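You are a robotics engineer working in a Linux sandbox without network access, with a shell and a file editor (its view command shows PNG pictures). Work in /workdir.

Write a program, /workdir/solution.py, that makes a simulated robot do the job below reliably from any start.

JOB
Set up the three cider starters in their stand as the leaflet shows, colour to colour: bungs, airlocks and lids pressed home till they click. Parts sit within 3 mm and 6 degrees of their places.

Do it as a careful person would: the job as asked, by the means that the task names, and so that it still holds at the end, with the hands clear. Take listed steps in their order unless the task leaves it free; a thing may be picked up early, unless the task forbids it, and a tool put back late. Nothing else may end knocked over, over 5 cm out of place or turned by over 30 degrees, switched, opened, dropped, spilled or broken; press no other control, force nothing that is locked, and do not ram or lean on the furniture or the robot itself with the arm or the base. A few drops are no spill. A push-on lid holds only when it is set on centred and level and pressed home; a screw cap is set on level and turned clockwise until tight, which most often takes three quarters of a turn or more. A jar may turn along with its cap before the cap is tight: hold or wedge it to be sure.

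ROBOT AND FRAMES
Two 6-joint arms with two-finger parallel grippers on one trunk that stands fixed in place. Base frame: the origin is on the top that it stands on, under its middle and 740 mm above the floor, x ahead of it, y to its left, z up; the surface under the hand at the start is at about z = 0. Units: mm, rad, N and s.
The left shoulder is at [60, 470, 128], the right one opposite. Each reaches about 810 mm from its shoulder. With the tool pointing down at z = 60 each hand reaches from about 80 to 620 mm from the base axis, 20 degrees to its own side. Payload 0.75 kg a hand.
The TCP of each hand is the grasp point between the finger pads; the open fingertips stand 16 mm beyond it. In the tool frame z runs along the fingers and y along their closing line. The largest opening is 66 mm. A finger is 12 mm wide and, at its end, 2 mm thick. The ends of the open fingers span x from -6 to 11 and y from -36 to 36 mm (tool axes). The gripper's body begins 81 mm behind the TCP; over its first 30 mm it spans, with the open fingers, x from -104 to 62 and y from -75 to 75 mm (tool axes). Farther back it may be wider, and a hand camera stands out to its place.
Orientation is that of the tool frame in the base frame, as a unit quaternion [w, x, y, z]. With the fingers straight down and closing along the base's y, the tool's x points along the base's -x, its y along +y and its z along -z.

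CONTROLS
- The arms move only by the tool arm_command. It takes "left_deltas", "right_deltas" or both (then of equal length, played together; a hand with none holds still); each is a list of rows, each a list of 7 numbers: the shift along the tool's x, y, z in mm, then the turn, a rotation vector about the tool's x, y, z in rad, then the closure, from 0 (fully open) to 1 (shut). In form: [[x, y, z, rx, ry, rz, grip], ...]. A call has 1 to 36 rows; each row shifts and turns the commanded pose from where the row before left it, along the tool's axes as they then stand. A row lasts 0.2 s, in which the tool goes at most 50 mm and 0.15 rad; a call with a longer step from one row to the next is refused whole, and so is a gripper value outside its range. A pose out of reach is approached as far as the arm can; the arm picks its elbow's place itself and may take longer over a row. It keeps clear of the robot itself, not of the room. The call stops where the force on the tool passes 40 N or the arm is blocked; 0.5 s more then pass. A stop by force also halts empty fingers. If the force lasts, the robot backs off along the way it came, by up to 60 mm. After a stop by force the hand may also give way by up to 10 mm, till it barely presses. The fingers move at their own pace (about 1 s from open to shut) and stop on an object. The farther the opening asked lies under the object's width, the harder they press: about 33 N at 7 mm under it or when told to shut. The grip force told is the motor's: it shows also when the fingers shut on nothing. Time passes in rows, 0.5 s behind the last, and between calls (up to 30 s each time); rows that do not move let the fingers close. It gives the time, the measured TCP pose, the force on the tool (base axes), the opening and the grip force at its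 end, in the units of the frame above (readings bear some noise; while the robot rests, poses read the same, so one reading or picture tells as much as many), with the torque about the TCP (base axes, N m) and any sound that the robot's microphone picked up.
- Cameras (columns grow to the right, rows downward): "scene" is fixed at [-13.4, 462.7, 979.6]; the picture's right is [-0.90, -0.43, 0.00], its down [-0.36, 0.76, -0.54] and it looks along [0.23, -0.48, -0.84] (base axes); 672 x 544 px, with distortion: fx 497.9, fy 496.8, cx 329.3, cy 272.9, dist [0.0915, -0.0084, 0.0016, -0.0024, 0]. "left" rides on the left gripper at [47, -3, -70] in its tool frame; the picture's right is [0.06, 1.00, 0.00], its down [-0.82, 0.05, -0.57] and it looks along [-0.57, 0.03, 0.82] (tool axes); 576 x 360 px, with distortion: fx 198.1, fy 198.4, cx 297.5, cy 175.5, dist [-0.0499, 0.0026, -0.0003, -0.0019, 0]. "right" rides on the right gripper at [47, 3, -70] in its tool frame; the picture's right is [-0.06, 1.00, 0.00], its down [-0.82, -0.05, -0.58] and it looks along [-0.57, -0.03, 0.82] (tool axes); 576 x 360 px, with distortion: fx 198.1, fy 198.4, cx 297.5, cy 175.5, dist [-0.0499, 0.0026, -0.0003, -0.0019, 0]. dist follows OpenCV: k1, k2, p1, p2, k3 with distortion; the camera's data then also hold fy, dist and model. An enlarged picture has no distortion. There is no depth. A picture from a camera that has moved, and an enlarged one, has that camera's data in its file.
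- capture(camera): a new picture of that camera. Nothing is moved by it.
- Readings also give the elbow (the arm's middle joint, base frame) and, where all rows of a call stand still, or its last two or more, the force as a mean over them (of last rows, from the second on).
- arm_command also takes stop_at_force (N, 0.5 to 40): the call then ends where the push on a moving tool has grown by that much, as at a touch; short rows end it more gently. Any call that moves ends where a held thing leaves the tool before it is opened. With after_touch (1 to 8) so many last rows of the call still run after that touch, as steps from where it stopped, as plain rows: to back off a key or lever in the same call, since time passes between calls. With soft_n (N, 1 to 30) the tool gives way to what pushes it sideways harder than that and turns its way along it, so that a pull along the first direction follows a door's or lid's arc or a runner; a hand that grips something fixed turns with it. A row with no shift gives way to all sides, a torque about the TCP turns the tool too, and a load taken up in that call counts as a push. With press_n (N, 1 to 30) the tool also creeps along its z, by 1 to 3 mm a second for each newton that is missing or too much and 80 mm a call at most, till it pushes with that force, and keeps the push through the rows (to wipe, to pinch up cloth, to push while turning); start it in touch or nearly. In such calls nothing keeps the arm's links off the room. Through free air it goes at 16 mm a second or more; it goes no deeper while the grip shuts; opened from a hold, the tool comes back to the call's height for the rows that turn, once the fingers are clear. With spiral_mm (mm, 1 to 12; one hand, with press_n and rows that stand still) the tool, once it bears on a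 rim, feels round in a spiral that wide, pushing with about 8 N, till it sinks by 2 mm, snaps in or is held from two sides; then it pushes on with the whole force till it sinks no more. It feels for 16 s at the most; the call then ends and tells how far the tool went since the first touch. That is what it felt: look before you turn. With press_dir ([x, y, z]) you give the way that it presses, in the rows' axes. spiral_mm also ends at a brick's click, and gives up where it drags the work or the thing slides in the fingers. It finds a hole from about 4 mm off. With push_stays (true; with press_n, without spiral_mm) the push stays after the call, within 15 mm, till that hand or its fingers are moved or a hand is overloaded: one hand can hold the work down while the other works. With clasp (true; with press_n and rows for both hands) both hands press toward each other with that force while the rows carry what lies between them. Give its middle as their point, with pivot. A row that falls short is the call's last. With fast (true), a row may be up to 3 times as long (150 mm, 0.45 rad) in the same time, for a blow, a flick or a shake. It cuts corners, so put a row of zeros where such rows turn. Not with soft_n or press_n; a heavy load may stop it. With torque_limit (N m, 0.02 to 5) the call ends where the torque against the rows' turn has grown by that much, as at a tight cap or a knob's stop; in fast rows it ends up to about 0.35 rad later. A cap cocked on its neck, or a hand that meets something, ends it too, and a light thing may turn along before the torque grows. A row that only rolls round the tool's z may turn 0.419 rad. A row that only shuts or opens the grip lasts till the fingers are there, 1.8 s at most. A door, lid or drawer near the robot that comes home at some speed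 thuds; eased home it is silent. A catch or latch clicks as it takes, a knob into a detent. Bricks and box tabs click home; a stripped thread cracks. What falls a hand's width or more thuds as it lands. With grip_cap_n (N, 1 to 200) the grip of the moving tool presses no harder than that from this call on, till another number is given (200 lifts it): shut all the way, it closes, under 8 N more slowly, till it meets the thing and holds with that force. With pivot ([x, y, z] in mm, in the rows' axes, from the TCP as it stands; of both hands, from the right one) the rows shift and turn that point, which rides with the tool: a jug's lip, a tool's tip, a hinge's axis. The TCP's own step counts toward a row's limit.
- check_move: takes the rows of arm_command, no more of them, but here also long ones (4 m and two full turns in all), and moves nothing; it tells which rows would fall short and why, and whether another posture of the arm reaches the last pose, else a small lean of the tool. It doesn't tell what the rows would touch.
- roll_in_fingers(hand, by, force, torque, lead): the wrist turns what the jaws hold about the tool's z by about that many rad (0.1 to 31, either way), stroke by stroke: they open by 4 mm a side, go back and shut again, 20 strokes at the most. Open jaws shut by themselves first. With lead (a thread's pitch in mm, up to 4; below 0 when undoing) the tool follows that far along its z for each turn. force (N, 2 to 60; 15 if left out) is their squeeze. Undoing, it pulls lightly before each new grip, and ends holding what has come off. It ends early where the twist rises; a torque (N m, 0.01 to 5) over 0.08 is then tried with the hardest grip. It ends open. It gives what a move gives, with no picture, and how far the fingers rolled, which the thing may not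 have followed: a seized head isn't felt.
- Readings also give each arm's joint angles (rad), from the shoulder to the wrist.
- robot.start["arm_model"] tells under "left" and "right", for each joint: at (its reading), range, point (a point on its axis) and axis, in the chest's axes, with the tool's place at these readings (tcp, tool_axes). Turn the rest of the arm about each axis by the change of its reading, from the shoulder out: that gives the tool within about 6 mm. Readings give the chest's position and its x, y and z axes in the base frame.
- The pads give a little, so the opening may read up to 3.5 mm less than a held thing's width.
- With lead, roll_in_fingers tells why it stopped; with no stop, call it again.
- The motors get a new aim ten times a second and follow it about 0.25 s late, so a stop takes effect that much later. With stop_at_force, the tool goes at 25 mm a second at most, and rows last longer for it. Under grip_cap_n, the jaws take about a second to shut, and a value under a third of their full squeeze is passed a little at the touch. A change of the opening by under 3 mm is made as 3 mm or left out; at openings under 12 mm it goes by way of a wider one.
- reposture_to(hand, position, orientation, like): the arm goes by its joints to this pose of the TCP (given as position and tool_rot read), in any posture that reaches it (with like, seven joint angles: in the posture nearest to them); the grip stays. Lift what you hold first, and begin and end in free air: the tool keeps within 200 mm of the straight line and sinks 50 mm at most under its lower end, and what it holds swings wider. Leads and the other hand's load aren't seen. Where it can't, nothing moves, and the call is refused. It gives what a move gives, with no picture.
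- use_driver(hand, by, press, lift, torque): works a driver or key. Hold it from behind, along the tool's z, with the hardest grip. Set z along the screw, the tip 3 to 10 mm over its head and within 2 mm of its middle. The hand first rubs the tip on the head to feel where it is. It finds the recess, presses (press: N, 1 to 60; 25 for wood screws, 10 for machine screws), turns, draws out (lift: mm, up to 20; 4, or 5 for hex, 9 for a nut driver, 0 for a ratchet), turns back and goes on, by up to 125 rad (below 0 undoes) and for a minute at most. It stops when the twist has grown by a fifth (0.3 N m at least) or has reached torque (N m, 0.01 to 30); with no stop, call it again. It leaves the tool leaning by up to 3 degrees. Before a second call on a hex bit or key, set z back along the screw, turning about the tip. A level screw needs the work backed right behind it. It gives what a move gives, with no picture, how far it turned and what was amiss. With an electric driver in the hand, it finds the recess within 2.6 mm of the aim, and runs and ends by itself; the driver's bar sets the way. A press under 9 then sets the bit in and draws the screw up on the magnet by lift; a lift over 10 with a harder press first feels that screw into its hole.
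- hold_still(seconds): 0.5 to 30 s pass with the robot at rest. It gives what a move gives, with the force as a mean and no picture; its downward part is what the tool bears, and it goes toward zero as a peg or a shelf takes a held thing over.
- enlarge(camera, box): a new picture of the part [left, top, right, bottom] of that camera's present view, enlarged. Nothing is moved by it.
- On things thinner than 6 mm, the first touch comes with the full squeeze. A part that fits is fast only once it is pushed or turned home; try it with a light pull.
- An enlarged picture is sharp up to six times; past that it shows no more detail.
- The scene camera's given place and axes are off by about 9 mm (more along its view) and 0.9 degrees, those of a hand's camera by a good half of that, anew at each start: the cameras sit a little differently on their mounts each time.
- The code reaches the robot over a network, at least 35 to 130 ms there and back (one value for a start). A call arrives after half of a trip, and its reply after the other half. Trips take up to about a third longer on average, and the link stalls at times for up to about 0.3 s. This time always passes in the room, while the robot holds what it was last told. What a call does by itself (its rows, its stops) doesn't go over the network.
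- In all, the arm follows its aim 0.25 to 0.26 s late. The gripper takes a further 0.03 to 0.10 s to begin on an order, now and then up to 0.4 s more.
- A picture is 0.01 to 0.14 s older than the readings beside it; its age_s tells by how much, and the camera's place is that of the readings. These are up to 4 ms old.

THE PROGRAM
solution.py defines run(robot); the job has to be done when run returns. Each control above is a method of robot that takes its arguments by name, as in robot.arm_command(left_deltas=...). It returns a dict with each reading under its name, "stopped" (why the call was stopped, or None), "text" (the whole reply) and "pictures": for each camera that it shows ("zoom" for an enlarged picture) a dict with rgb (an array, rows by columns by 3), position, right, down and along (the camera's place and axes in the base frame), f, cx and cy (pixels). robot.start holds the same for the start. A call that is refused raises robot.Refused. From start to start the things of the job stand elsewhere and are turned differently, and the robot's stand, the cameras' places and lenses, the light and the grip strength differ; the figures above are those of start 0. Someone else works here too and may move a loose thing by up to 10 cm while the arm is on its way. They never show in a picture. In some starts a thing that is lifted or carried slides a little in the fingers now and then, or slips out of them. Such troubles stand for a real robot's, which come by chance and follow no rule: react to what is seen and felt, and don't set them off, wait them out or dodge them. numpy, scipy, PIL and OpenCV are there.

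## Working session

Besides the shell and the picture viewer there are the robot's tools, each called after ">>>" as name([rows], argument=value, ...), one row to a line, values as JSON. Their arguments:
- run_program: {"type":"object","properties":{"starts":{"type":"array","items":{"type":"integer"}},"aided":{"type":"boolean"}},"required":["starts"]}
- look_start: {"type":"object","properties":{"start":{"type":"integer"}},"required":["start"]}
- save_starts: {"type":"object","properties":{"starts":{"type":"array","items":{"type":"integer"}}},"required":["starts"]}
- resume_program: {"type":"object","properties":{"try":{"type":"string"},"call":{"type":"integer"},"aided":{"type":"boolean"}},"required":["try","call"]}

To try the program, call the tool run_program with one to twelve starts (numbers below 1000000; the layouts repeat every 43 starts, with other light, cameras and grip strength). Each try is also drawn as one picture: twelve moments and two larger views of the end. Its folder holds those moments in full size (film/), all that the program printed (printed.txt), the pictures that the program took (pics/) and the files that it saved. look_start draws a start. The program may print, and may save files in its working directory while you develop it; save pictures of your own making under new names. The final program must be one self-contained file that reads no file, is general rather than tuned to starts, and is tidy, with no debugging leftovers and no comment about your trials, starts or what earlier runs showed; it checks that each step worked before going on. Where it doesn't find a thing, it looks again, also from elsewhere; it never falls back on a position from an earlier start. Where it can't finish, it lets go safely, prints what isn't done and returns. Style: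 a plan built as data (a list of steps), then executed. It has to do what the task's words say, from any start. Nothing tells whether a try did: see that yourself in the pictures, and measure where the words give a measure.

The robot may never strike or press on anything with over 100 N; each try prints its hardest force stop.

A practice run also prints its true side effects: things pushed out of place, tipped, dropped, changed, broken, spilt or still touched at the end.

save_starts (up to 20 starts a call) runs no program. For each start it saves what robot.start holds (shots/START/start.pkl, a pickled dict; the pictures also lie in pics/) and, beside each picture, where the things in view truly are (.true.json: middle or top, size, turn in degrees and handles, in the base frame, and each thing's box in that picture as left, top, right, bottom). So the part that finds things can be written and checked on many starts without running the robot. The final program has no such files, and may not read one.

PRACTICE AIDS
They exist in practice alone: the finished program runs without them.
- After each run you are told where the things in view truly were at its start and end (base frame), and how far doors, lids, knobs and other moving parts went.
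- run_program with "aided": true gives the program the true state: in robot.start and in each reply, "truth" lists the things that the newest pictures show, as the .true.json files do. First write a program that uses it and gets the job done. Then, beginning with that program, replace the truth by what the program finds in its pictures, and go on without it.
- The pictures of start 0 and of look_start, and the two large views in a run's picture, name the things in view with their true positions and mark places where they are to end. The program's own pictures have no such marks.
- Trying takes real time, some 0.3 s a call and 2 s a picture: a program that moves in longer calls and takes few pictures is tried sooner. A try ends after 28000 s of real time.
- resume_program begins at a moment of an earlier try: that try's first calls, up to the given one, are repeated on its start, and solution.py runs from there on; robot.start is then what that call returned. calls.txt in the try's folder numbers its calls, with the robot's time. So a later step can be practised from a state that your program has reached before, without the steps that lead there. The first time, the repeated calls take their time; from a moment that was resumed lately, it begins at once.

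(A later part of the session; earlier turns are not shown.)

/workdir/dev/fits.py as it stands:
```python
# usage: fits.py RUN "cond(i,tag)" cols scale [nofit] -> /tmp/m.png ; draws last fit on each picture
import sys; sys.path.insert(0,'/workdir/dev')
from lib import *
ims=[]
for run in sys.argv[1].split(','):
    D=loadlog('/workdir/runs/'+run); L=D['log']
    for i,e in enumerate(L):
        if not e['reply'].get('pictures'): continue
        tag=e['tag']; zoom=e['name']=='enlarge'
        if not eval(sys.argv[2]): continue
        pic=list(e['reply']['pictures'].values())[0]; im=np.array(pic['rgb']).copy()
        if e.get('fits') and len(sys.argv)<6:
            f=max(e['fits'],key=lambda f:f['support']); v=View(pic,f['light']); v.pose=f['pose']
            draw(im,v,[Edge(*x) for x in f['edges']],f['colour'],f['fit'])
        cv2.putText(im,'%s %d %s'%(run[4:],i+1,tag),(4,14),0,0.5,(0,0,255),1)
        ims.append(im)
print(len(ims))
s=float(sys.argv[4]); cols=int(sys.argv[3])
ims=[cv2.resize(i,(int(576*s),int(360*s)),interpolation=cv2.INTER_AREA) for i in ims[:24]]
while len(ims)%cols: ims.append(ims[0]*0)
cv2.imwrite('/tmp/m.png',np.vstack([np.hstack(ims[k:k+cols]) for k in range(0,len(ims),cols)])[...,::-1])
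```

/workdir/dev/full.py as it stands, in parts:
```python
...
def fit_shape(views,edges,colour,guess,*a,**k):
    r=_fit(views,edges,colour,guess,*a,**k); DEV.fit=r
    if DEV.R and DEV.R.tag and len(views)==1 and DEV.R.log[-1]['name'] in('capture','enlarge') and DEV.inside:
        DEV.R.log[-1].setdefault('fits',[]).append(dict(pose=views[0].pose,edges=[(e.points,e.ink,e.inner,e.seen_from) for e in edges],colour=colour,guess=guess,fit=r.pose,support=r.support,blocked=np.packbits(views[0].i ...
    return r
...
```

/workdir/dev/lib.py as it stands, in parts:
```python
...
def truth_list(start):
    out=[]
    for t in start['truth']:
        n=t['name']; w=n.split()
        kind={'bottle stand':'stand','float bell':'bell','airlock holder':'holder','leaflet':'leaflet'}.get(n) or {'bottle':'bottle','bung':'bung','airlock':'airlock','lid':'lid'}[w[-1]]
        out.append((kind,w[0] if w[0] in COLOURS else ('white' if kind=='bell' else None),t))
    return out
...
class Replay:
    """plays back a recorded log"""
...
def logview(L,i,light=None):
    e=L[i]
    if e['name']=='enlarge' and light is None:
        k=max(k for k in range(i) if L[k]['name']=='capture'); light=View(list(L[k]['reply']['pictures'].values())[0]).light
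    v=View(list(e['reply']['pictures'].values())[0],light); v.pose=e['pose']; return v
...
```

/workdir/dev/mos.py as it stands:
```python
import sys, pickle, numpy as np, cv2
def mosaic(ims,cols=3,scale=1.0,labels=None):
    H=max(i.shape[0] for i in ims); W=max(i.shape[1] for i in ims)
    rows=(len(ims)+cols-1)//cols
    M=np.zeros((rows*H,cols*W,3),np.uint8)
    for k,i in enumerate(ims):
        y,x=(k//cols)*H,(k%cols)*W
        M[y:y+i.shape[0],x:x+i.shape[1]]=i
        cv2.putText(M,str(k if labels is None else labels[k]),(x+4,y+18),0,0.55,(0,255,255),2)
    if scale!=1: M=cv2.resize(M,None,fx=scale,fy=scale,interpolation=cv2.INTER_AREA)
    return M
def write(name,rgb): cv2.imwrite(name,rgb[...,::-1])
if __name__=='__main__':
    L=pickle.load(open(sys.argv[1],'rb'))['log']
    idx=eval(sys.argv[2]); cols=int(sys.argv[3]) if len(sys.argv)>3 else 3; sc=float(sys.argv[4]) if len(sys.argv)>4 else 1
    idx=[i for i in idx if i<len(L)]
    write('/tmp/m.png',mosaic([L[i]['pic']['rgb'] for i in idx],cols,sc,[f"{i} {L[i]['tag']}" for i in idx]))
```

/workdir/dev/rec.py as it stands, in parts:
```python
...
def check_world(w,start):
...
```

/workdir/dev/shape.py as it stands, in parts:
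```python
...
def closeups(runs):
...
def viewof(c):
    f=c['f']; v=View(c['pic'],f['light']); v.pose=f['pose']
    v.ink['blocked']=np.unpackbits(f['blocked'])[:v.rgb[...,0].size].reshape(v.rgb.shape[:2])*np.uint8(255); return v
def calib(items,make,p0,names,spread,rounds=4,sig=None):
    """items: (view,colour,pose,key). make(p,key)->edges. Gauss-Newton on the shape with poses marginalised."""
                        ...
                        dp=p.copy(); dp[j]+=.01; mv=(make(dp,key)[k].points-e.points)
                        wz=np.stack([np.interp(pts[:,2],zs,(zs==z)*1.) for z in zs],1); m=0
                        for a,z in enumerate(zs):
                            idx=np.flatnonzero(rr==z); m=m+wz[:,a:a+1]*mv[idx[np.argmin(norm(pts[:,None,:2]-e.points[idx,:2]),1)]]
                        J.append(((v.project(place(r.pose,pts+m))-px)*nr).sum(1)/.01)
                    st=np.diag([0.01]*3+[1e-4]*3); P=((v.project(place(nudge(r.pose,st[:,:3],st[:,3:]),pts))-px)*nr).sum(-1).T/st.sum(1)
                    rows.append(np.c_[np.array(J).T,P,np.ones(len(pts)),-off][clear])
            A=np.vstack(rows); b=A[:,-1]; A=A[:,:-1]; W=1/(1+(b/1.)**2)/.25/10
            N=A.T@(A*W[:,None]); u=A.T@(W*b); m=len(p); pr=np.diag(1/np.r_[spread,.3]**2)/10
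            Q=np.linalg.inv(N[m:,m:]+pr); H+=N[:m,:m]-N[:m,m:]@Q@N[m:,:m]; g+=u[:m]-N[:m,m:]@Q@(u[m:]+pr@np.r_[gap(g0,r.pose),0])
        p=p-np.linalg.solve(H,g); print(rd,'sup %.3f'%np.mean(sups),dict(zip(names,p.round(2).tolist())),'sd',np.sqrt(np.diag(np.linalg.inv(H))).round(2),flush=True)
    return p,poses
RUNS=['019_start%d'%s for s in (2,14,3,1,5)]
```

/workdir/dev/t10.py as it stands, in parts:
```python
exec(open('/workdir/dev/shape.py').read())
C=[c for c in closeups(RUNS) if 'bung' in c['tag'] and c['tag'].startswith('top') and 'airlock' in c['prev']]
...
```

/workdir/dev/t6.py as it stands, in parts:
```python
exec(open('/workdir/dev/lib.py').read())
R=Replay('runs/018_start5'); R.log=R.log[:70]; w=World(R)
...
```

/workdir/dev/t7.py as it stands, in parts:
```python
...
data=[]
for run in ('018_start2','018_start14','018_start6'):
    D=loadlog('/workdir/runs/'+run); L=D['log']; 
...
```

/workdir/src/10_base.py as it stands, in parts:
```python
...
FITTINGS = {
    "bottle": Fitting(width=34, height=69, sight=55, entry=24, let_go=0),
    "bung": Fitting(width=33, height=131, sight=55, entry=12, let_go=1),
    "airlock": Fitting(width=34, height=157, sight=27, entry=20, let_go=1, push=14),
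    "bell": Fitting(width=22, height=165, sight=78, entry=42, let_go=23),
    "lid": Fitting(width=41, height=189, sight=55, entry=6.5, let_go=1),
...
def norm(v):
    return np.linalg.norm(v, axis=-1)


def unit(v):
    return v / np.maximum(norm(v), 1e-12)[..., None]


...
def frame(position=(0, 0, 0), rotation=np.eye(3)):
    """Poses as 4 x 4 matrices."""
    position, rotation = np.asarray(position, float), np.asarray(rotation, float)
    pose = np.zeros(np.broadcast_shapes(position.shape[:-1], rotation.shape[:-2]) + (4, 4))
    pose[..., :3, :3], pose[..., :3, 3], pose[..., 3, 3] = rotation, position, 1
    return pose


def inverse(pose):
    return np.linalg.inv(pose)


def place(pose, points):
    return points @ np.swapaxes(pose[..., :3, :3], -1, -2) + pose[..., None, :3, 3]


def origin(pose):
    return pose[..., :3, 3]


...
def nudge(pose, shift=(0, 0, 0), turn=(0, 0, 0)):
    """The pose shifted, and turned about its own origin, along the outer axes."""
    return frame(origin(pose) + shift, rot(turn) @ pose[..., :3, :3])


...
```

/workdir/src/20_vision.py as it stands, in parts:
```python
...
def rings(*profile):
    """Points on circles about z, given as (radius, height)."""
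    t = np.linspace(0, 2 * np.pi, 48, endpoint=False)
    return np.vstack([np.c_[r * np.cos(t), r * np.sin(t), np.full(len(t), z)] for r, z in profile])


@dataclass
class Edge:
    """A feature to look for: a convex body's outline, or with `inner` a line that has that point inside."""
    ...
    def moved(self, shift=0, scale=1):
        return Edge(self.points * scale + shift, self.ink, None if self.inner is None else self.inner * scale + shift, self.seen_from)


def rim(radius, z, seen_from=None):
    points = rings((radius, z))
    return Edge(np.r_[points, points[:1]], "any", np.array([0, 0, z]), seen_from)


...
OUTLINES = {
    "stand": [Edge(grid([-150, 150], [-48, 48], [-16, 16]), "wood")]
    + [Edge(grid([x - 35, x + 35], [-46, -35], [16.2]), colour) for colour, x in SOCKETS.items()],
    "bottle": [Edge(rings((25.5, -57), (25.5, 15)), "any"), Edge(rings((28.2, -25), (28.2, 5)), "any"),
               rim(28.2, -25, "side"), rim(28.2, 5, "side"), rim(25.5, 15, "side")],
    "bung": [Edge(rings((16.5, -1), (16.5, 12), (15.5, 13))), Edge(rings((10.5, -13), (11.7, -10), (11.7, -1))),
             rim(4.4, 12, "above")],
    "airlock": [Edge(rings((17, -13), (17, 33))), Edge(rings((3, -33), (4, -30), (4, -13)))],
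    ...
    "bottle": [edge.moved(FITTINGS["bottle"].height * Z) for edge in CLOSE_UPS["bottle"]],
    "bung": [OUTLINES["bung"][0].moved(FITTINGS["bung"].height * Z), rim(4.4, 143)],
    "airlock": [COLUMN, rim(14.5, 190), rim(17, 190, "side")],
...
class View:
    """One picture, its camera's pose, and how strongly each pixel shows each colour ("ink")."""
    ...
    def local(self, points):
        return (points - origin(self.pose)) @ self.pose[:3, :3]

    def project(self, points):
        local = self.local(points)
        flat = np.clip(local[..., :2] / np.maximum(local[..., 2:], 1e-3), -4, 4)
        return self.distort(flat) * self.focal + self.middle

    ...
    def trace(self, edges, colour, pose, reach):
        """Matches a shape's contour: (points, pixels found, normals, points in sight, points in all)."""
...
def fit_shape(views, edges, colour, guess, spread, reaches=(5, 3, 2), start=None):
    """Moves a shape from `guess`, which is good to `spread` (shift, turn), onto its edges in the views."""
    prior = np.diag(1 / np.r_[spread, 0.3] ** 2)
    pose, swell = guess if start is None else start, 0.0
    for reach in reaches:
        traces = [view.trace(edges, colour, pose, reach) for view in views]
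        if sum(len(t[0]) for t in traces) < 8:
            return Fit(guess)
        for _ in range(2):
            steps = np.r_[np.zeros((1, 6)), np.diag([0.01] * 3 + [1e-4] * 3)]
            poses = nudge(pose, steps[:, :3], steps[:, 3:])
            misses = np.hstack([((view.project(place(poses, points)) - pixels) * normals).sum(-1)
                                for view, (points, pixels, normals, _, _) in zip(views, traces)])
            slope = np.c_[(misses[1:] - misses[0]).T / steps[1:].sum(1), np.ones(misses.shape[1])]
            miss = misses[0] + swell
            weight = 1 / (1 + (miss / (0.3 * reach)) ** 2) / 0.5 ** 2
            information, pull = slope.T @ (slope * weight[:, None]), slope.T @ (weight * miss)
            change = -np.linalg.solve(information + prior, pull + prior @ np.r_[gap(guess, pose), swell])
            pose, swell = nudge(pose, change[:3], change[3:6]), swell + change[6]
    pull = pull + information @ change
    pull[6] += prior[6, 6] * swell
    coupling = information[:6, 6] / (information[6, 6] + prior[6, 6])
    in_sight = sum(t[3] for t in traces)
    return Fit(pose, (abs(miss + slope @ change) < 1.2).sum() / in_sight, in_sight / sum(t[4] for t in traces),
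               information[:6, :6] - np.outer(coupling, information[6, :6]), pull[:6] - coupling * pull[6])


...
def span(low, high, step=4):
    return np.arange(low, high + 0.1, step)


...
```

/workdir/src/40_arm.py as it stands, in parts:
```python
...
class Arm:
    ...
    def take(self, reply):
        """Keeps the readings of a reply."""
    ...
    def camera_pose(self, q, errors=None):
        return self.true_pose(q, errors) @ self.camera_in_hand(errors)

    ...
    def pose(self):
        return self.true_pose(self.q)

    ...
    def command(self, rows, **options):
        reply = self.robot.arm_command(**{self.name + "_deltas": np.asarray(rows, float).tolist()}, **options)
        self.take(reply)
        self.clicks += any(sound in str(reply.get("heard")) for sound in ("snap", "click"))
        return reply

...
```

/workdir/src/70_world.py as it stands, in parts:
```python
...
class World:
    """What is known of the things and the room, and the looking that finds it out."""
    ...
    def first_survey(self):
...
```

View /tmp/m.png

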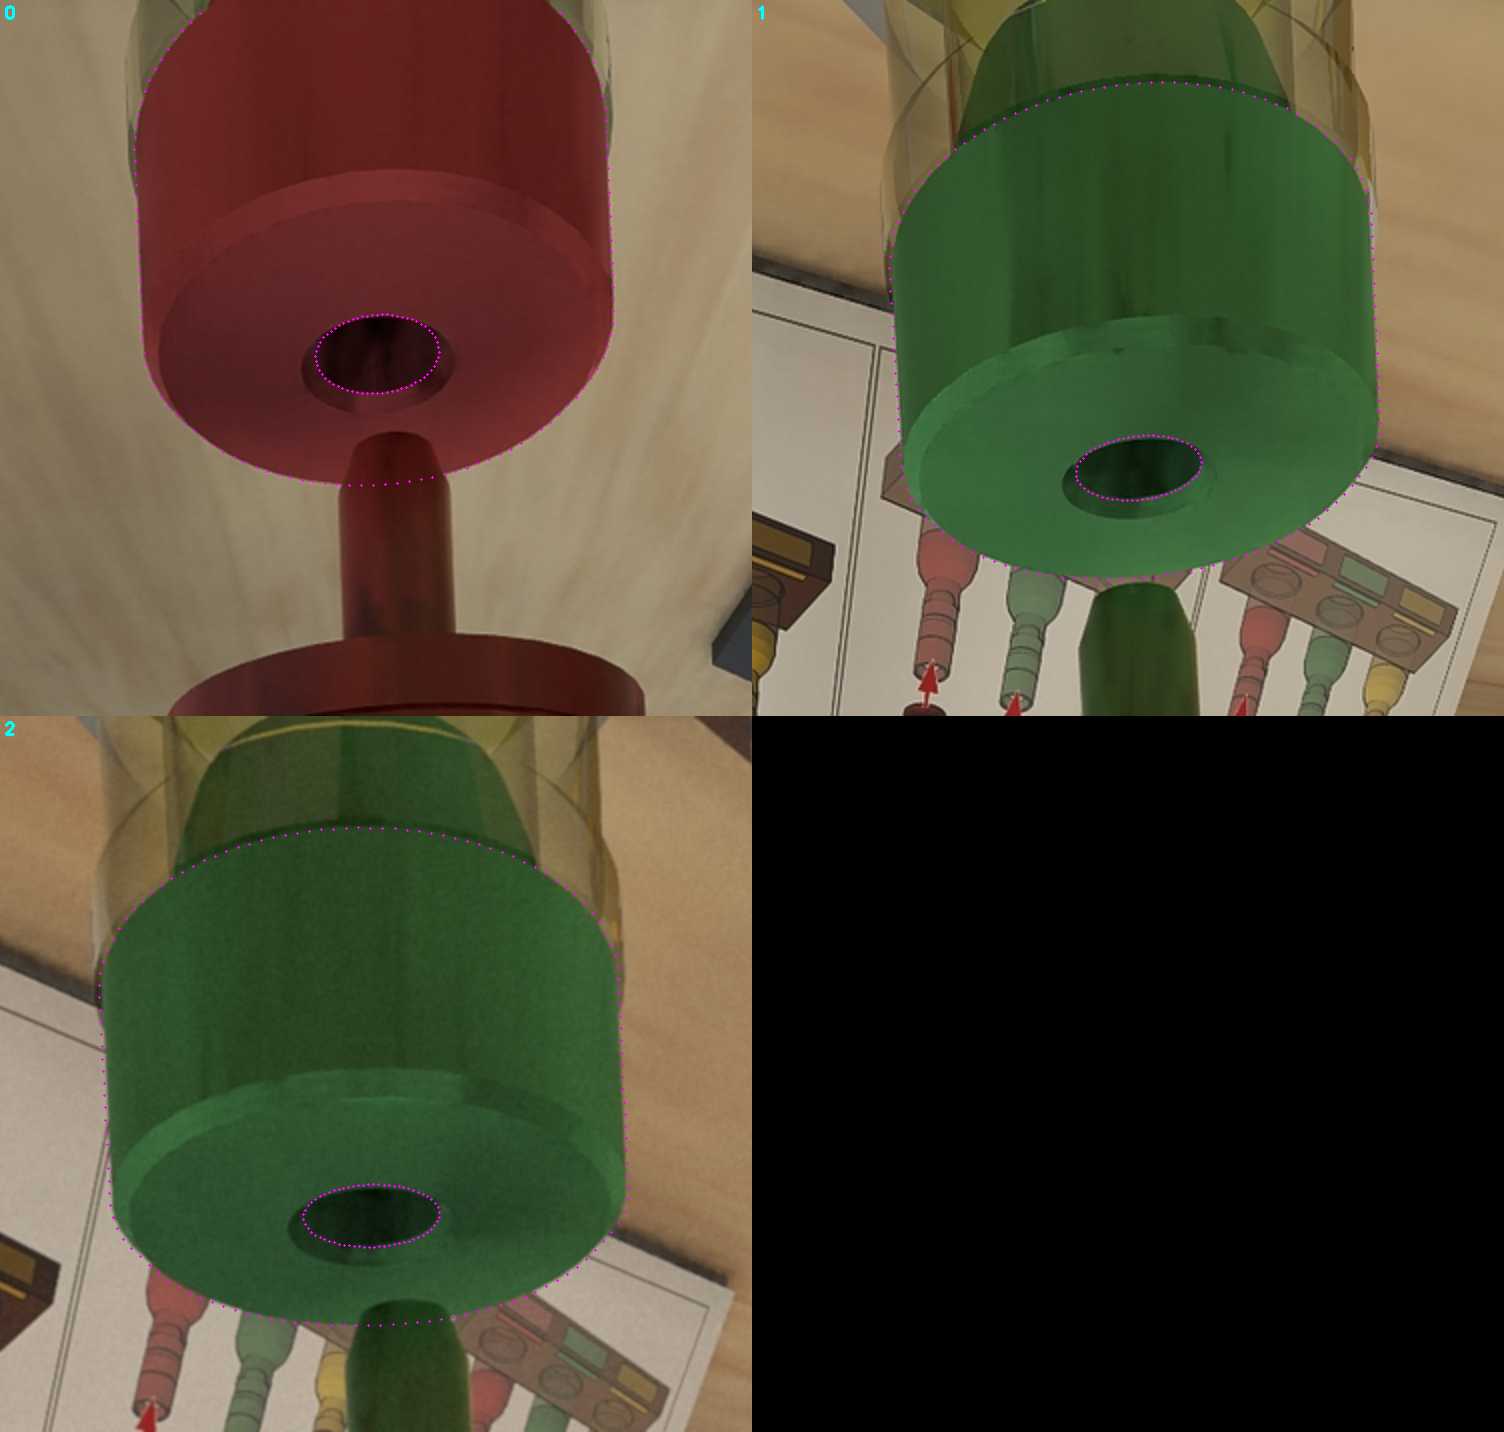

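```bash
cd /workdir && cat > dev/t11.py <<'EOF'
exec(open('/workdir/dev/shape.py').read())
C=[c for c in closeups(RUNS[:3]) if 'bung' in c['tag'] and not c['tag'].startswith('held')]
E0=[Edge(rings((16.5,-1.25),(16.5,11.75),(15.25,13))),rim(4.4,11.85)]
for c in C:
    if c['run'].endswith('14'): continue
    top=c['tag'].startswith('top'); v=viewof(c); g=nudge(c['f']['fit'],131*Z*top); res=[]
    g=frame(origin(g))
    for s in (1,.985,.97,.955,.94):
        for a in ([0] if s==1 else span(0,165,15)):
            r=fit_shape([v],[e.moved(scale=[1,s,1]) for e in E0+([] if top else OUTLINES['bung'][1:2])],c['f']['colour'],nudge(g,turn=np.radians(a)*Z),np.r_[5,5,5,.01,.01,1e-4],(4,2))
            res.append((r.support,s,a,r.pose))
    b=max(res,key=lambda r:r[0]); t=[x for k,cc,x in truth_list(c) if k=='bung' and cc==c['f']['colour']][0]
    print(c['run'][4:],c['i'],c['tag'],'|',c['prev'][:16],'round %.2f'%res[0][0],'best %.2f s %.3f a %d'%b[:3],(origin(c['G']@b[3])-t['centre']).round(1),t['size'],flush=True)
EOF
export OMP_NUM_THREADS=1 OPENBLAS_NUM_THREADS=1; time python3 dev/t11.py | awk 'NR%2==0 || /airlock/' | head -50
```

```text
start2 234 part yellow bung | part yellow bung round 1.00 best 1.00 s 1.000 a 0 [ 0.3 -0.5  0.6] [33.0, 31.0, 26.0]
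start2 264 top yellow bung | press yellow bun round 0.80 best 0.81 s 0.985 a 30 [-0.3 -0.9  2.1] [33.0, 31.0, 26.0]
start2 282 part green bung | pick green bung round 1.00 best 1.00 s 1.000 a 0 [ 0.7 -0.6  0.7] [33.0, 31.0, 26.0]
start2 310 top green bung | top green bottle round 0.94 best 0.94 s 0.985 a 150 [ 0.2 -1.   1.8] [33.0, 31.0, 26.0]
start2 328 top green bung | top green bung round 0.98 best 0.98 s 1.000 a 0 [ 0.6 -0.6  0.9] [33.0, 31.0, 26.0]
start2 337 part red bung | part red bung round 1.00 best 1.00 s 1.000 a 0 [0.8 0.6 0.9] [33.0, 31.0, 26.0]
start2 367 top red bung | press red bung round 0.98 best 1.00 s 0.985 a 165 [ 0.1 -0.3  2.2] [33.0, 31.0, 26.0]
start2 409 top yellow bung | held yellow airl round 0.58 best 0.69 s 0.970 a 45 [1.1 2.9 2.5] [33.0, 31.0, 26.0]
start2 454 top yellow bung | held yellow airl round 0.77 best 0.80 s 0.955 a 45 [1.2 4.4 2.8] [33.0, 31.0, 26.0]
start2 499 top yellow bung | held yellow airl round 0.80 best 0.83 s 0.955 a 30 [-0.2  0.3  1.3] [33.0, 31.0, 26.0]
start2 589 top red bung | held red airlock round 0.91 best 0.91 s 1.000 a 0 [ 0.2 -1.3  1.2] [33.0, 31.0, 26.0]
start2 609 top red bung | held red airlock round 0.93 best 0.94 s 0.985 a 45 [ 0.  -1.6  1.4] [33.0, 31.0, 26.0]
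start3 209 part yellow bung | pick yellow bung round 0.99 best 1.00 s 0.985 a 0 [-0.  -0.1  1.4] [33.0, 31.0, 26.0]
start3 236 top yellow bung | top yellow bottl round 0.80 best 0.80 s 0.985 a 75 [-0.6  0.9  2.6] [33.0, 31.0, 26.0]
start3 255 top yellow bung | top yellow bung round 0.80 best 0.80 s 1.000 a 0 [-0.5  0.8  2.2] [33.0, 31.0, 26.0]
start3 263 part green bung | part green bung round 1.00 best 1.00 s 1.000 a 0 [-0.2 -0.6  1.3] [33.0, 31.0, 26.0]
start3 290 top green bung | press green bung round 0.99 best 0.99 s 0.985 a 75 [0.2 0.8 3.6] [33.0, 31.0, 26.0]
start3 309 part red bung | pick red bung round 1.00 best 1.00 s 1.000 a 0 [-0.3  1.3  1.1] [33.0, 31.0, 26.0]
start3 337 top red bung | top red bottle round 1.00 best 1.00 s 1.000 a 0 [0.1 0.7 2.6] [33.0, 31.0, 26.0]
start3 360 top red bung | top red bung round 1.00 best 1.00 s 1.000 a 0 [0.2 0.2 2.3] [33.0, 31.0, 26.0]
start3 431 top green bung | held green airlo round 0.70 best 0.74 s 0.985 a 30 [-1.1 -2.6  2.9] [33.0, 31.0, 26.0]
start3 496 top red bung | held red airlock round 0.89 best 0.94 s 0.985 a 15 [-1.9 -2.4  3.2] [33.0, 31.0, 26.0]
real	0m18.717s
user	0m18.001s
sys	0m0.363s
```

```bash
cd /workdir && cat > dev/t10.py <<'EOF'
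exec(open('/workdir/dev/shape.py').read())
C=[c for c in closeups(RUNS) if 'bung' in c['tag'] and c['tag'].startswith('top') and 'airlock' in c['prev']]
E=[Edge(rings((16.5,-1.25),(16.5,11.75),(15.25,13))),rim(4.4,11.85)]; ims=[]
for c in C:
    if c['i'] not in(409,454,456,431,589,393): continue
    v=viewof(c); g=nudge(c['f']['fit'],131*Z); p=c['pic']
    r=fit_shape([v],E,c['f']['colour'],g,np.r_[5,5,5,.05,.05,.05],(5,3,2,2))
    print(c['run'],c['i'],p['f'],p['cx'],p['cy'],v.size,'offaxis',np.degrees(np.arccos(unit(v.local(origin(g)))[2])).round(),list(p))
    im=cv2.resize(v.rgb,None,fx=1.5,fy=1.5)
    pts,px,nr,_,_=v.trace(E,c['f']['colour'],r.pose,6); m=v.project(place(r.pose,pts))
    for a,b in zip(m,px): cv2.line(im,tuple(np.int32((a+.5)*1.5)),tuple(np.int32((a+.5+(b-a)*6)*1.5)),(255,0,255),1)
    ims.append(im[:,170:-170])
write('/tmp/m.png',mosaic(ims[:6],3,1))
EOF
export OMP_NUM_THREADS=1 OPENBLAS_NUM_THREADS=1; time python3 dev/t10.py
```

```text
019_start2 409 627.1 262.1 585.7 [576 358] offaxis 37.0 ['position', 'right', 'down', 'along', 'f', 'cx', 'cy', 'age_s', 'rgb']
019_start2 454 626.6 252.1 585.7 [576 358] offaxis 38.0 ['position', 'right', 'down', 'along', 'f', 'cx', 'cy', 'age_s', 'rgb']
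019_start2 589 594.8 276.4 555.8 [576 358] offaxis 38.0 ['position', 'right', 'down', 'along', 'f', 'cx', 'cy', 'age_s', 'rgb']
019_start14 456 633.3 260.2 591.4 [576 358] offaxis 35.0 ['position', 'right', 'down', 'along', 'f', 'cx', 'cy', 'age_s', 'rgb']
019_start3 431 734.2 323.6 598.4 [576 358] offaxis 31.0 ['position', 'right', 'down', 'along', 'f', 'cx', 'cy', 'age_s', 'rgb']
019_start1 393 591.8 323.1 551.8 [576 358] offaxis 37.0 ['position', 'right', 'down', 'along', 'f', 'cx', 'cy', 'age_s', 'rgb']
real	0m5.702s
user	0m5.154s
sys	0m0.368s
```

View /tmp/m.png

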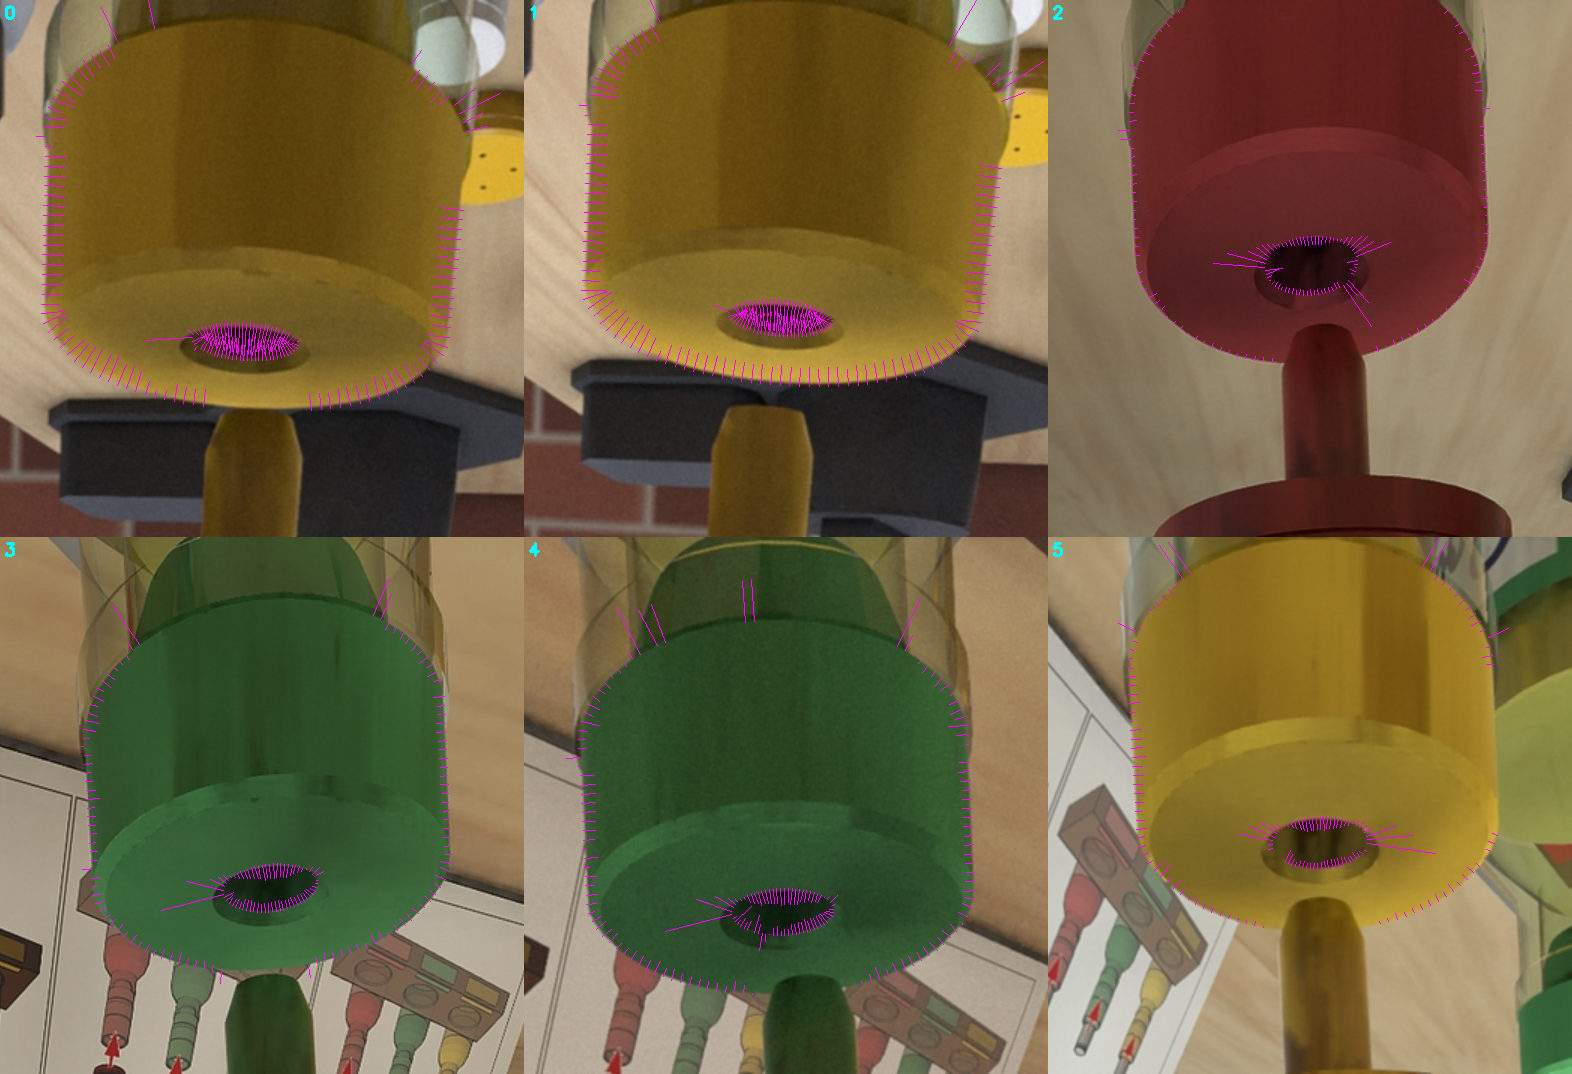

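```bash
cd /workdir && python3 - <<'EOF'
def sub(path,a,b,n=1):
    s=open(path).read(); assert s.count(a)>=1,(path,a); open(path,'w').write(s.replace(a,b) if n==0 else s.replace(a,b,n))
v='src/20_vision.py'
sub(v,'np.r_[spread, 0.3]','np.r_[spread, SWELL[0]]')
sub(v,'@dataclass\nclass Fit:','SWELL=[0.3]\n@dataclass\nclass Fit:')
sub(v,'rings((16.5, -1), (16.5, 12), (15.5, 13))), Edge(rings((10.5, -13), (11.7, -10), (11.7, -1)))','rings((16.5, -1.2), (16.5, 11.8), (15.3, 13))), Edge(rings((10.3, -13.2), (11.7, -10), (11.7, -1.2)))')
sub(v,'rim(4.4, 12, "above")','rim(4.4, 11.8, "above")')
sub(v,', rim(4.4, 143)]',', rim(4.4, 142.8, "above")]')
EOF
cat > dev/t12.py <<'EOF'
exec(open('/workdir/dev/lib.py').read())
SWELL[0]=float(sys.argv[1])
for run in ['019_start%d'%s for s in (0,1,2,3,5,14)]+['018_start6']:
    R=Replay('runs/'+run); L=R.log; w=World(R); w.first_survey()
    T=dict(truth=list({(x['name'],tuple(x['centre'])):x for e in L[:R.i] for x in e['reply'].get('truth') or []}.values()))
    import io,contextlib
    with contextlib.redirect_stdout(io.StringIO()) as o: G=check_world(w,T)
    # close-up errors with this calibration
    d={}; arms={a.name:a for a in w.arms}
    for e in L[R.i:]:
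        if e['name']=='arm_command':
            for a in w.arms: a.take(e['reply'])
        elif e['name']=='enlarge' and e.get('fits') and not e['tag'].startswith('held') and e['fits'][0]['support']>.5:
            f=e['fits'][0]; kind=e['tag'].split()[-1]; top=e['tag'].startswith('top')
            if kind not in('bung','lid') and (top or kind=='bottle'): continue
            v=View(e['reply']['pictures']['zoom'],f['light']); a=arms[e['args']['camera']]; v.pose=a.camera_pose(a.q)
            v.ink['blocked']=np.unpackbits(f['blocked'])[:v.rgb[...,0].size].reshape(v.rgb.shape[:2])*np.uint8(255)
            g=v.pose@inverse(f['pose'])@nudge(f['fit'],FITTINGS[kind].height*Z*top)
            r=fit_shape([v],OUTLINES[kind][:1] if top else OUTLINES[kind],f['colour'],g,np.r_[5,5,5,.01,.01,.01],(5,3,2))
            t=[np.array(x['centre']) for k,cc,x in truth_list(e['reply']) if k==kind and cc==f['colour']]
            if t:
                err=min((origin(G@r.pose)-x for x in t),key=norm); d.setdefault(kind+'^'*top,[]).append(np.r_[norm(err[:2]),err[2],err@unit(origin(g)-origin(v.pose))])
    print(run[4:],'survey',np.mean(eval(o.getvalue().split('err ')[1].split(']')[0].replace('[','').strip().replace('  ',' ').replace(' ',','))).round(2),' '.join('%s %s'%(k,np.mean(x,0).round(1)) for k,x in d.items()),flush=True)
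EOF
export OMP_NUM_THREADS=1 OPENBLAS_NUM_THREADS=1; (python3 dev/t12.py 0.3 > /tmp/a.txt 2>&1 & python3 dev/t12.py 0.001 > /tmp/b.txt 2>&1; wait); cat /tmp/a.txt /tmp/b.txt
```

```text
start0 survey 0.79 
start1 survey 0.43 bung [ 1.1  1.1 -0.5] bung^ [ 0.8  1.2 -0.8] airlock [ 1.4 -0.2  0.1]
start2 survey 0.44 bung [ 0.9  0.5 -0.2] bung^ [ 0.9  1.  -0.8] airlock [ 1.  -0.6  0.6] bell [ 2.3 -2.7  3.3] lid [ 0.7 -0.3  0.5] lid^ [ 0.7  0.5 -0.2]
start3 survey 1.15 airlock [ 0.9  0.6 -0.6] bung [ 0.8  0.7 -0.5] bung^ [ 1.1  2.1 -2.1] bell [ 2.5 -1.6  2.4] lid [ 0.8  1.2 -0.5] lid^ [ 0.7  1.8 -1.8]
start5 survey 0.88 airlock [ 0.8  0.8 -0.7] bung [ 1.3  1.1 -0.9] bung^ [ 0.7  1.8 -1.8]
start14 survey 0.6 bung [1.6 0.  0.2] bung^ [ 0.9  0.8 -0.4] airlock [ 1.1 -0.3  0.3] bell [ 2.1 -2.7  3.4] lid [ 1.1 -0.2  0.4] lid^ [ 1.2  0.3 -0.1]
start6 survey 0.59 
start0 survey 1.25 
start1 survey 0.49 bung [ 0.7  1.3 -0.9] bung^ [ 0.8  1.5 -1. ] airlock [ 1.6  0.5 -0.5]
start2 survey 0.77 bung [ 1.   1.5 -1.2] bung^ [ 0.9  1.9 -1.7] airlock [ 1.  -0.1  0.1] bell [ 2.1 -1.5  2. ] lid [ 1.   0.5 -0.3] lid^ [ 0.7  1.3 -1.2]
start3 survey 1.62 airlock [ 1.3  1.1 -1.1] bung [ 1.   1.5 -1.3] bung^ [ 1.5  3.1 -3.1] bell [2.6 0.1 0.6] lid [ 0.7  1.9 -1.2] lid^ [ 1.   2.6 -2.6]
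start5 survey 1.3 airlock [ 1.2  0.9 -0.8] bung [ 1.9  1.6 -1.6] bung^ [ 1.2  2.6 -2.7]
start14 survey 0.79 bung [ 1.8  1.1 -0.8] bung^ [ 0.8  1.8 -1.4] airlock [ 1.3  0.4 -0.4] bell [ 1.4 -1.   1.6] lid [ 1.2  0.7 -0.5] lid^ [ 1.3  1.2 -1.1]
start6 survey 0.51 
```

```bash
cd /workdir && python3 - <<'EOF'
def sub(path,a,b,n=1):
    s=open(path).read(); assert s.count(a)>=1,(path,a); open(path,'w').write(s.replace(a,b) if n==0 else s.replace(a,b,n))
v='src/20_vision.py'
sub(v,'np.r_[spread, SWELL[0]]','np.r_[spread, 0.3 if any(views[0].distortion) else 1e-3]')
sub(v,'SWELL=[0.3]\n','')
sub(v,'''onto its edges in the views."""
''','''onto its edges in the views.

    In pictures that are not enlarged, blur may swell the shape by a fraction of a pixel."""
''')
sub('dev/shape.py','np.r_[spread,.3]','np.r_[spread,.001]')
EOF
cat > dev/t9.py <<'EOF'
exec(open('/workdir/dev/shape.py').read())
ALL=closeups(RUNS)
def go(kind,make,p0,names):
    C=[c for c in ALL if c['tag'].endswith(kind) and (c['tag'].startswith('part') or (c['tag'].startswith('held') and kind!='lid')) and c['f']['support']>.5]
    items=[(viewof(c),c['f']['colour'],c['f']['fit'],0) for c in C]; print(kind,len(items))
    p,poses=calib(items,make,p0,names.split(),np.r_[5,5,5,.01,.01,.01],3)
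    d=[];h=[]
    for c,P in zip(C,poses):
        t=[np.array(x['centre']) for k,cc,x in truth_list(c) if k==kind and cc==c['f']['colour']]; ray=unit(origin(P)-origin(c['f']['pose']))
        if c['tag'].startswith('held'): h.append(origin(P)-origin(c['f']['guess']))
        elif t: e=min((origin(c['G']@P)-x for x in t),key=norm); d.append(np.r_[e@ray,e[2],e@unit(ray*[1,1,0])])
    print('  along ray, z, horizontal',np.mean(d,0),np.std(d,0))
go('bell',lambda p,k:[Edge(rings((p[0],-17),(11,-15),(11,p[1]),(p[2],p[3])))],[10.9,16,10,17],'r0 z1 r2 z2')
go('lid',lambda p,k:[Edge(rings((p[0],-5.5),(20.5,-4.5),(20.5,p[1]),(p[2],p[3])))],[20.4,4.5,19.5,5.5],'r0 z1 r2 z2')
go('airlock',lambda p,k:[Edge(rings((p[0],p[1]),(17,p[2]),(17,30),(p[7],33))),Edge(rings((p[3],p[4]),(p[5],p[6]),(p[5]+1e-3,-13)))],[16.5,-13,-12,3,-33,4,-30,16.9],'r0 z0 z1 rt zt rs zs rtop')
EOF
export OMP_NUM_THREADS=1 OPENBLAS_NUM_THREADS=1; python3 dev/t9.py | grep -v "^[01] sup"; python3 dev/fits.py 019_start2,019_start14 "zoom and ('bell' in tag or 'lid' in tag) and i%3==0" 4 0.66
```

```text
bell 52
2 sup 0.908 {'r0': 11.03, 'z1': 16.21, 'r2': 10.0, 'z2': 17.03} sd [0.02 0.08 0.18 0.12]
  along ray, z, horizontal [ 1.3  -0.68  1.5 ] [0.83 0.95 0.56]
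lid 18
2 sup 0.808 {'r0': 20.43, 'z1': 4.49, 'r2': 19.4, 'z2': 5.66} sd [0.04 0.16 0.27 0.34]
  along ray, z, horizontal [0.   0.32 0.43] [0.55 0.77 0.32]
airlock 76
2 sup 0.918 {'r0': 17.03, 'z0': -13.63, 'z1': -12.52, 'rt': 2.95, 'zt': -33.7, 'rs': 4.02, 'zs': -30.71, 'rtop': 16.99} sd [0.04 0.03 0.85 0.03 0.05 0.01 0.09 0.04]
  along ray, z, horizontal [ 1.18 -1.18 -0.36] [0.63 0.66 1.19]
24
```

View /tmp/m.png

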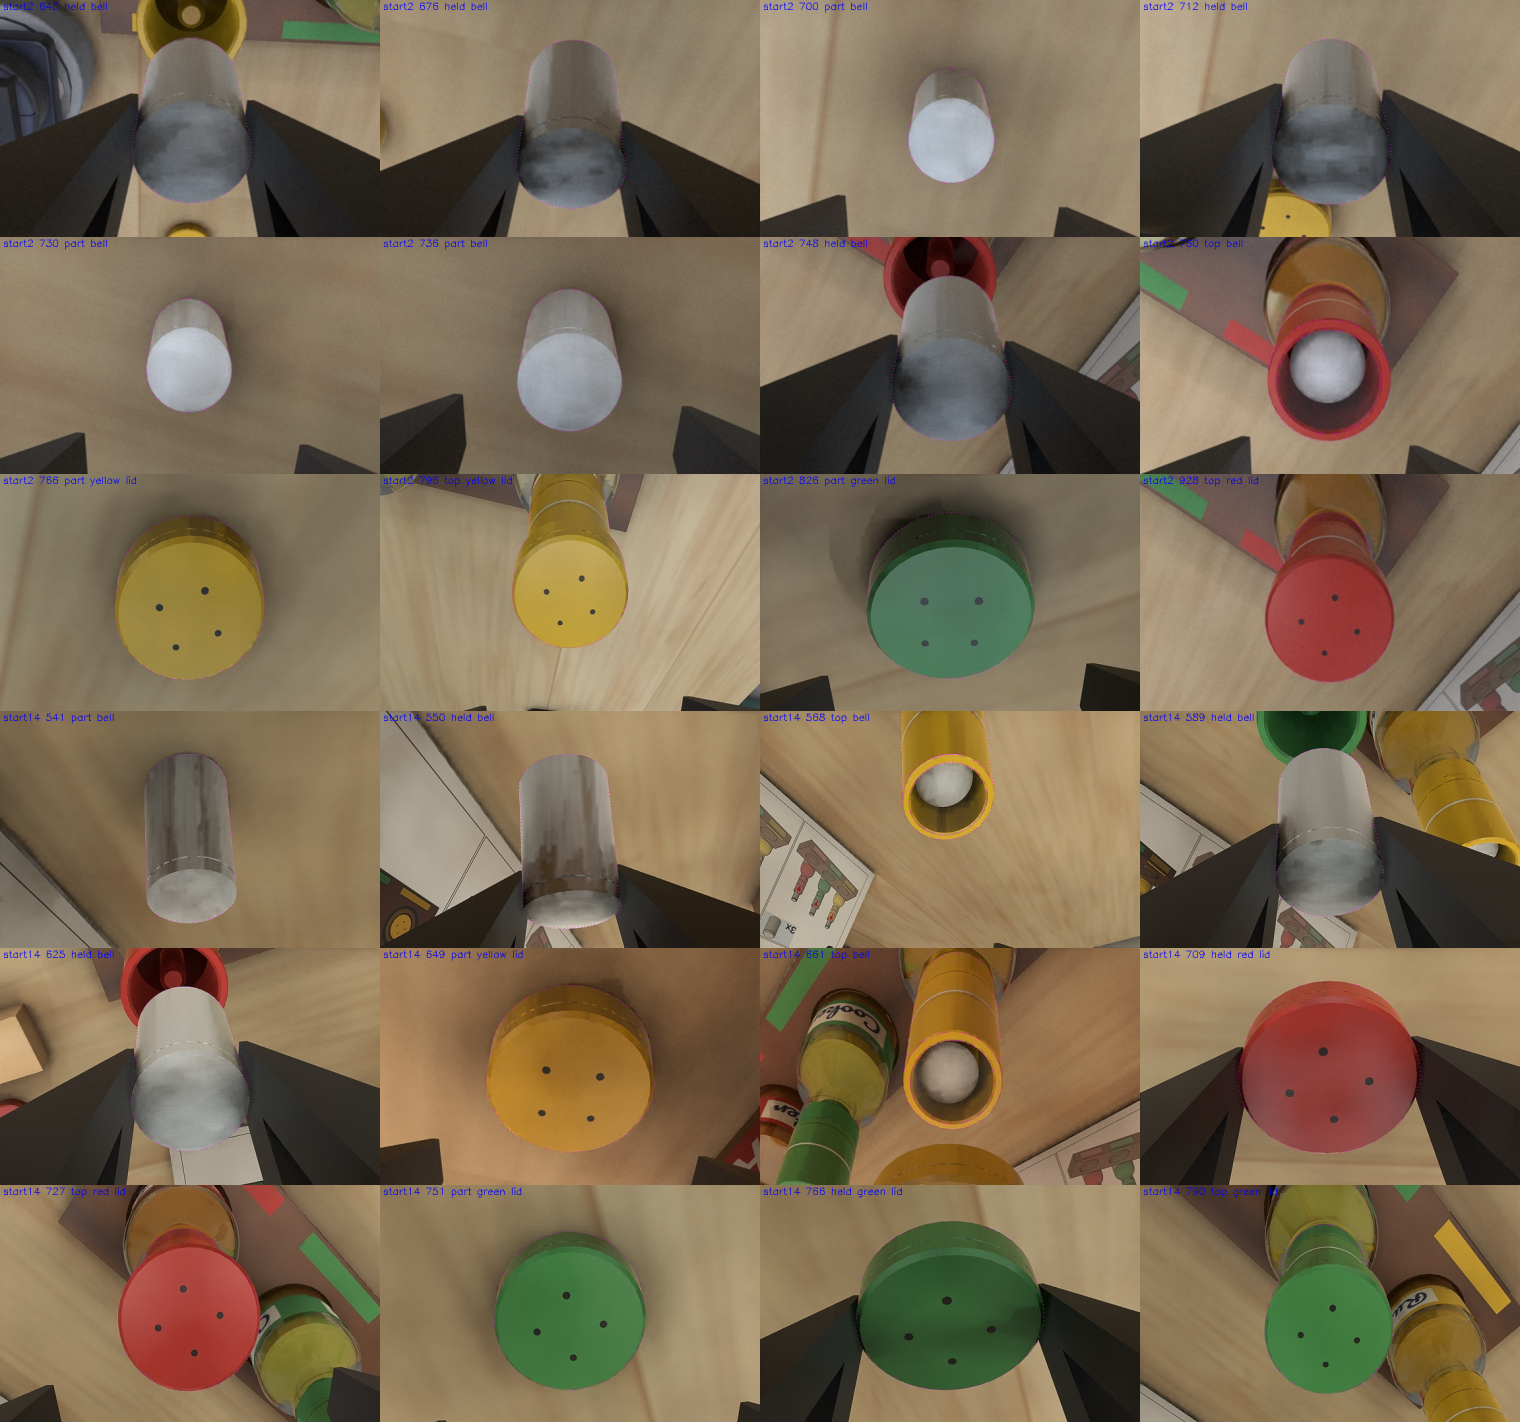

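```bash
cd /workdir && cat > dev/t9.py <<'EOF'
exec(open('/workdir/dev/shape.py').read())
ALL=closeups(RUNS)
def go(kind,what,make,p0,names):
    C=[c for c in ALL if c['tag'].endswith(kind) and c['tag'].startswith(what) and c['f']['support']>.5]
    items=[(viewof(c),c['f']['colour'],c['f']['fit'],c['w']) for c in C]; print(kind,what,len(items),np.unique([c['w'] for c in C]) if what=='held' else '')
    p,poses=calib(items,make,p0,names.split(),np.r_[5,5,5,.01,.01,.01],3)
    d=[];h=[]
    for c,P in zip(C,poses):
        t=[np.array(x['centre']) for k,cc,x in truth_list(c) if k==kind and cc==c['f']['colour']]; ray=unit(origin(P)-origin(c['f']['pose']))
        if what=='held':
            if 'part' in c['prev'] or 'pick' in c['prev']: e=origin(P)-origin(c['f']['guess']); d.append(np.r_[e@ray,e])
        elif t: e=min((origin(c['G']@P)-x for x in t),key=norm); d.append(np.r_[e@ray,e[2],e@unit(ray*[1,1,0])])
    print('  along ray, z, horizontal',np.mean(d,0),np.std(d,0))
go('bell','part',lambda p,k:[Edge(rings((p[0],-17),(p[0],p[1]),(p[2],17)))],[11,16,10],'r z1 r2')
go('airlock','part',lambda p,k:[Edge(rings((p[0],p[1]),(p[0],33))),Edge(rings((p[2],-33),(p[3],p[4]),(p[3]+1e-3,p[1])))],[17,-13,3,4,-30],'r z0 rt rs zs')
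go('bell','held',lambda p,w:[Edge(rings((11,-17),(11,16.2),(10,17))).moved(scale=[p[1],(w+p[0])/22,1])],[1,1],'off sx')
go('lid','held',lambda p,w:[e.moved(scale=[1,(w+p[0])/41,p[1]]) for e in OUTLINES['lid']],[1,1],'off sz')
go('airlock','held',lambda p,w:[OUTLINES['airlock'][0].moved(scale=[p[1],(w+p[0])/34,1]),OUTLINES['airlock'][1].moved(scale=[p[2],p[2],1])],[1,1,1],'off sx stem')
EOF
export OMP_NUM_THREADS=1 OPENBLAS_NUM_THREADS=1; python3 dev/t9.py | grep -v "^[01] sup"
```

```text
bell part 26 
2 sup 0.912 {'r': 10.99, 'z1': 16.08, 'r2': 9.85} sd [0.09 0.26 0.45]
  along ray, z, horizontal [ 1.35 -0.73  1.53] [0.85 0.97 0.56]
airlock part 40 
2 sup 0.949 {'r': 16.82, 'z0': -13.17, 'rt': 2.9, 'rs': 3.97, 'zs': -30.06} sd [0.02 0.04 0.05 0.01 0.11]
  along ray, z, horizontal [ 0.07 -0.08 -0.4 ] [0.6  0.61 0.97]
bell held 26 [20.2 20.5 20.6 20.7 20.8 21.  21.1]
2 sup 0.903 {'off': 1.1, 'sx': 0.99} sd [0.07 0.01]
  along ray, z, horizontal [-2.47  0.4   0.09 -2.55] [1.2  0.74 0.1  1.13]
lid held 18 [39.8 40.  40.1 40.2 40.3 40.5]
2 sup 0.872 {'off': 0.78, 'sz': 1.01} sd [0.24 0.02]
  along ray, z, horizontal [ 0.21 -0.21  0.13  0.12] [0.38 0.33 0.07 0.36]
airlock held 36 [32.  32.2 32.4 32.5 32.8]
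2 sup 0.878 {'off': 1.3, 'sx': 0.99, 'stem': 1.0} sd [0.05 0.01 0.  ]
  along ray, z, horizontal [-0.02 -0.02  0.08 -0.04] [0.3  0.27 0.16 0.34]
```

```bash
cd /workdir && cat > dev/t9.py <<'EOF'
exec(open('/workdir/dev/shape.py').read())
ALL=closeups(RUNS)
def go(kinds,what,make,p0,names,H=0,kind=None):
    C=[c for c in ALL if c['tag'].split()[-1] in kinds and c['tag'].split()[0] in what and c['f']['support']>.5]
    items=[(viewof(c),c['f']['colour'],nudge(c['f']['fit'],H*Z*c['tag'].startswith('top')),c['w']) for c in C]; print(kinds,what,len(items))
    p,poses=calib(items,make,p0,names.split(),np.r_[5,5,5,.01,.01,.01],3)
    d=[]
    for c,P in zip(C,poses):
        t=[np.array(x['centre']) for k,cc,x in truth_list(c) if k==kinds[0] and norm(x['centre']-origin(P))<12]; ray=unit(origin(P)-origin(c['f']['pose']))
        if t: e=min((origin(c['G']@P)-x for x in t),key=norm); d.append(np.r_[e@ray,e[2],e@unit(ray*[1,1,0])])
    print('  along ray, z, horizontal',np.mean(d,0),np.std(d,0))
go(('airlock','bell'),('top',),lambda p,k:[Edge(rings((16.5,-27),(16.8,-13),(16.8,33))),rim(p[0],p[1]),rim(p[2],p[3],'side')],[14.5,33,16.8,33],'ri zi ro zo',157)
go(('bottle',),('part','top'),lambda p,k:[Edge(rings((28,-25),(28,p[0])),'any'),rim(p[1],p[2]),rim(p[3],p[4]),rim(28.2,-25,'side'),rim(28.2,p[5],'side'),rim(p[6],p[7],'side')],[19,12,61,17,61,5,25.5,15],'zs ri zi ro zo zband rj zj',69)
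EOF
export OMP_NUM_THREADS=1 OPENBLAS_NUM_THREADS=1; python3 dev/t9.py | grep -v "^[0] sup";python3 dev/fits.py 019_start2,019_start14,019_start3 "zoom and ('bottle' in tag) and i%4==0 and i<330" 4 0.66
```

```text
('airlock', 'bell') ('top',) 47
1 sup 0.711 {'ri': 14.44, 'zi': 33.49, 'ro': 16.9, 'zo': 33.58} sd [0.01 0.04 0.02 0.05]
2 sup 0.737 {'ri': 14.42, 'zi': 33.66, 'ro': 16.92, 'zo': 33.81} sd [0.01 0.04 0.02 0.05]
  along ray, z, horizontal [-0.83  1.03  0.19] [1.66 1.65 0.72]
('bottle',) ('part', 'top') 60
1 sup 0.755 {'zs': 17.76, 'ri': 12.04, 'zi': 58.62, 'ro': 17.06, 'zo': 59.54, 'zband': 2.76, 'rj': 25.95, 'zj': 15.52} sd [0.19 0.01 0.24 0.02 0.24 0.19 0.02 0.23]
2 sup 0.767 {'zs': 17.59, 'ri': 12.05, 'zi': 58.25, 'ro': 17.08, 'zo': 59.28, 'zband': 2.25, 'rj': 26.02, 'zj': 15.54} sd [0.19 0.01 0.24 0.02 0.24 0.18 0.02 0.22]
  along ray, z, horizontal [-2.01  2.18  0.16] [0.77 0.75 0.65]
13
```

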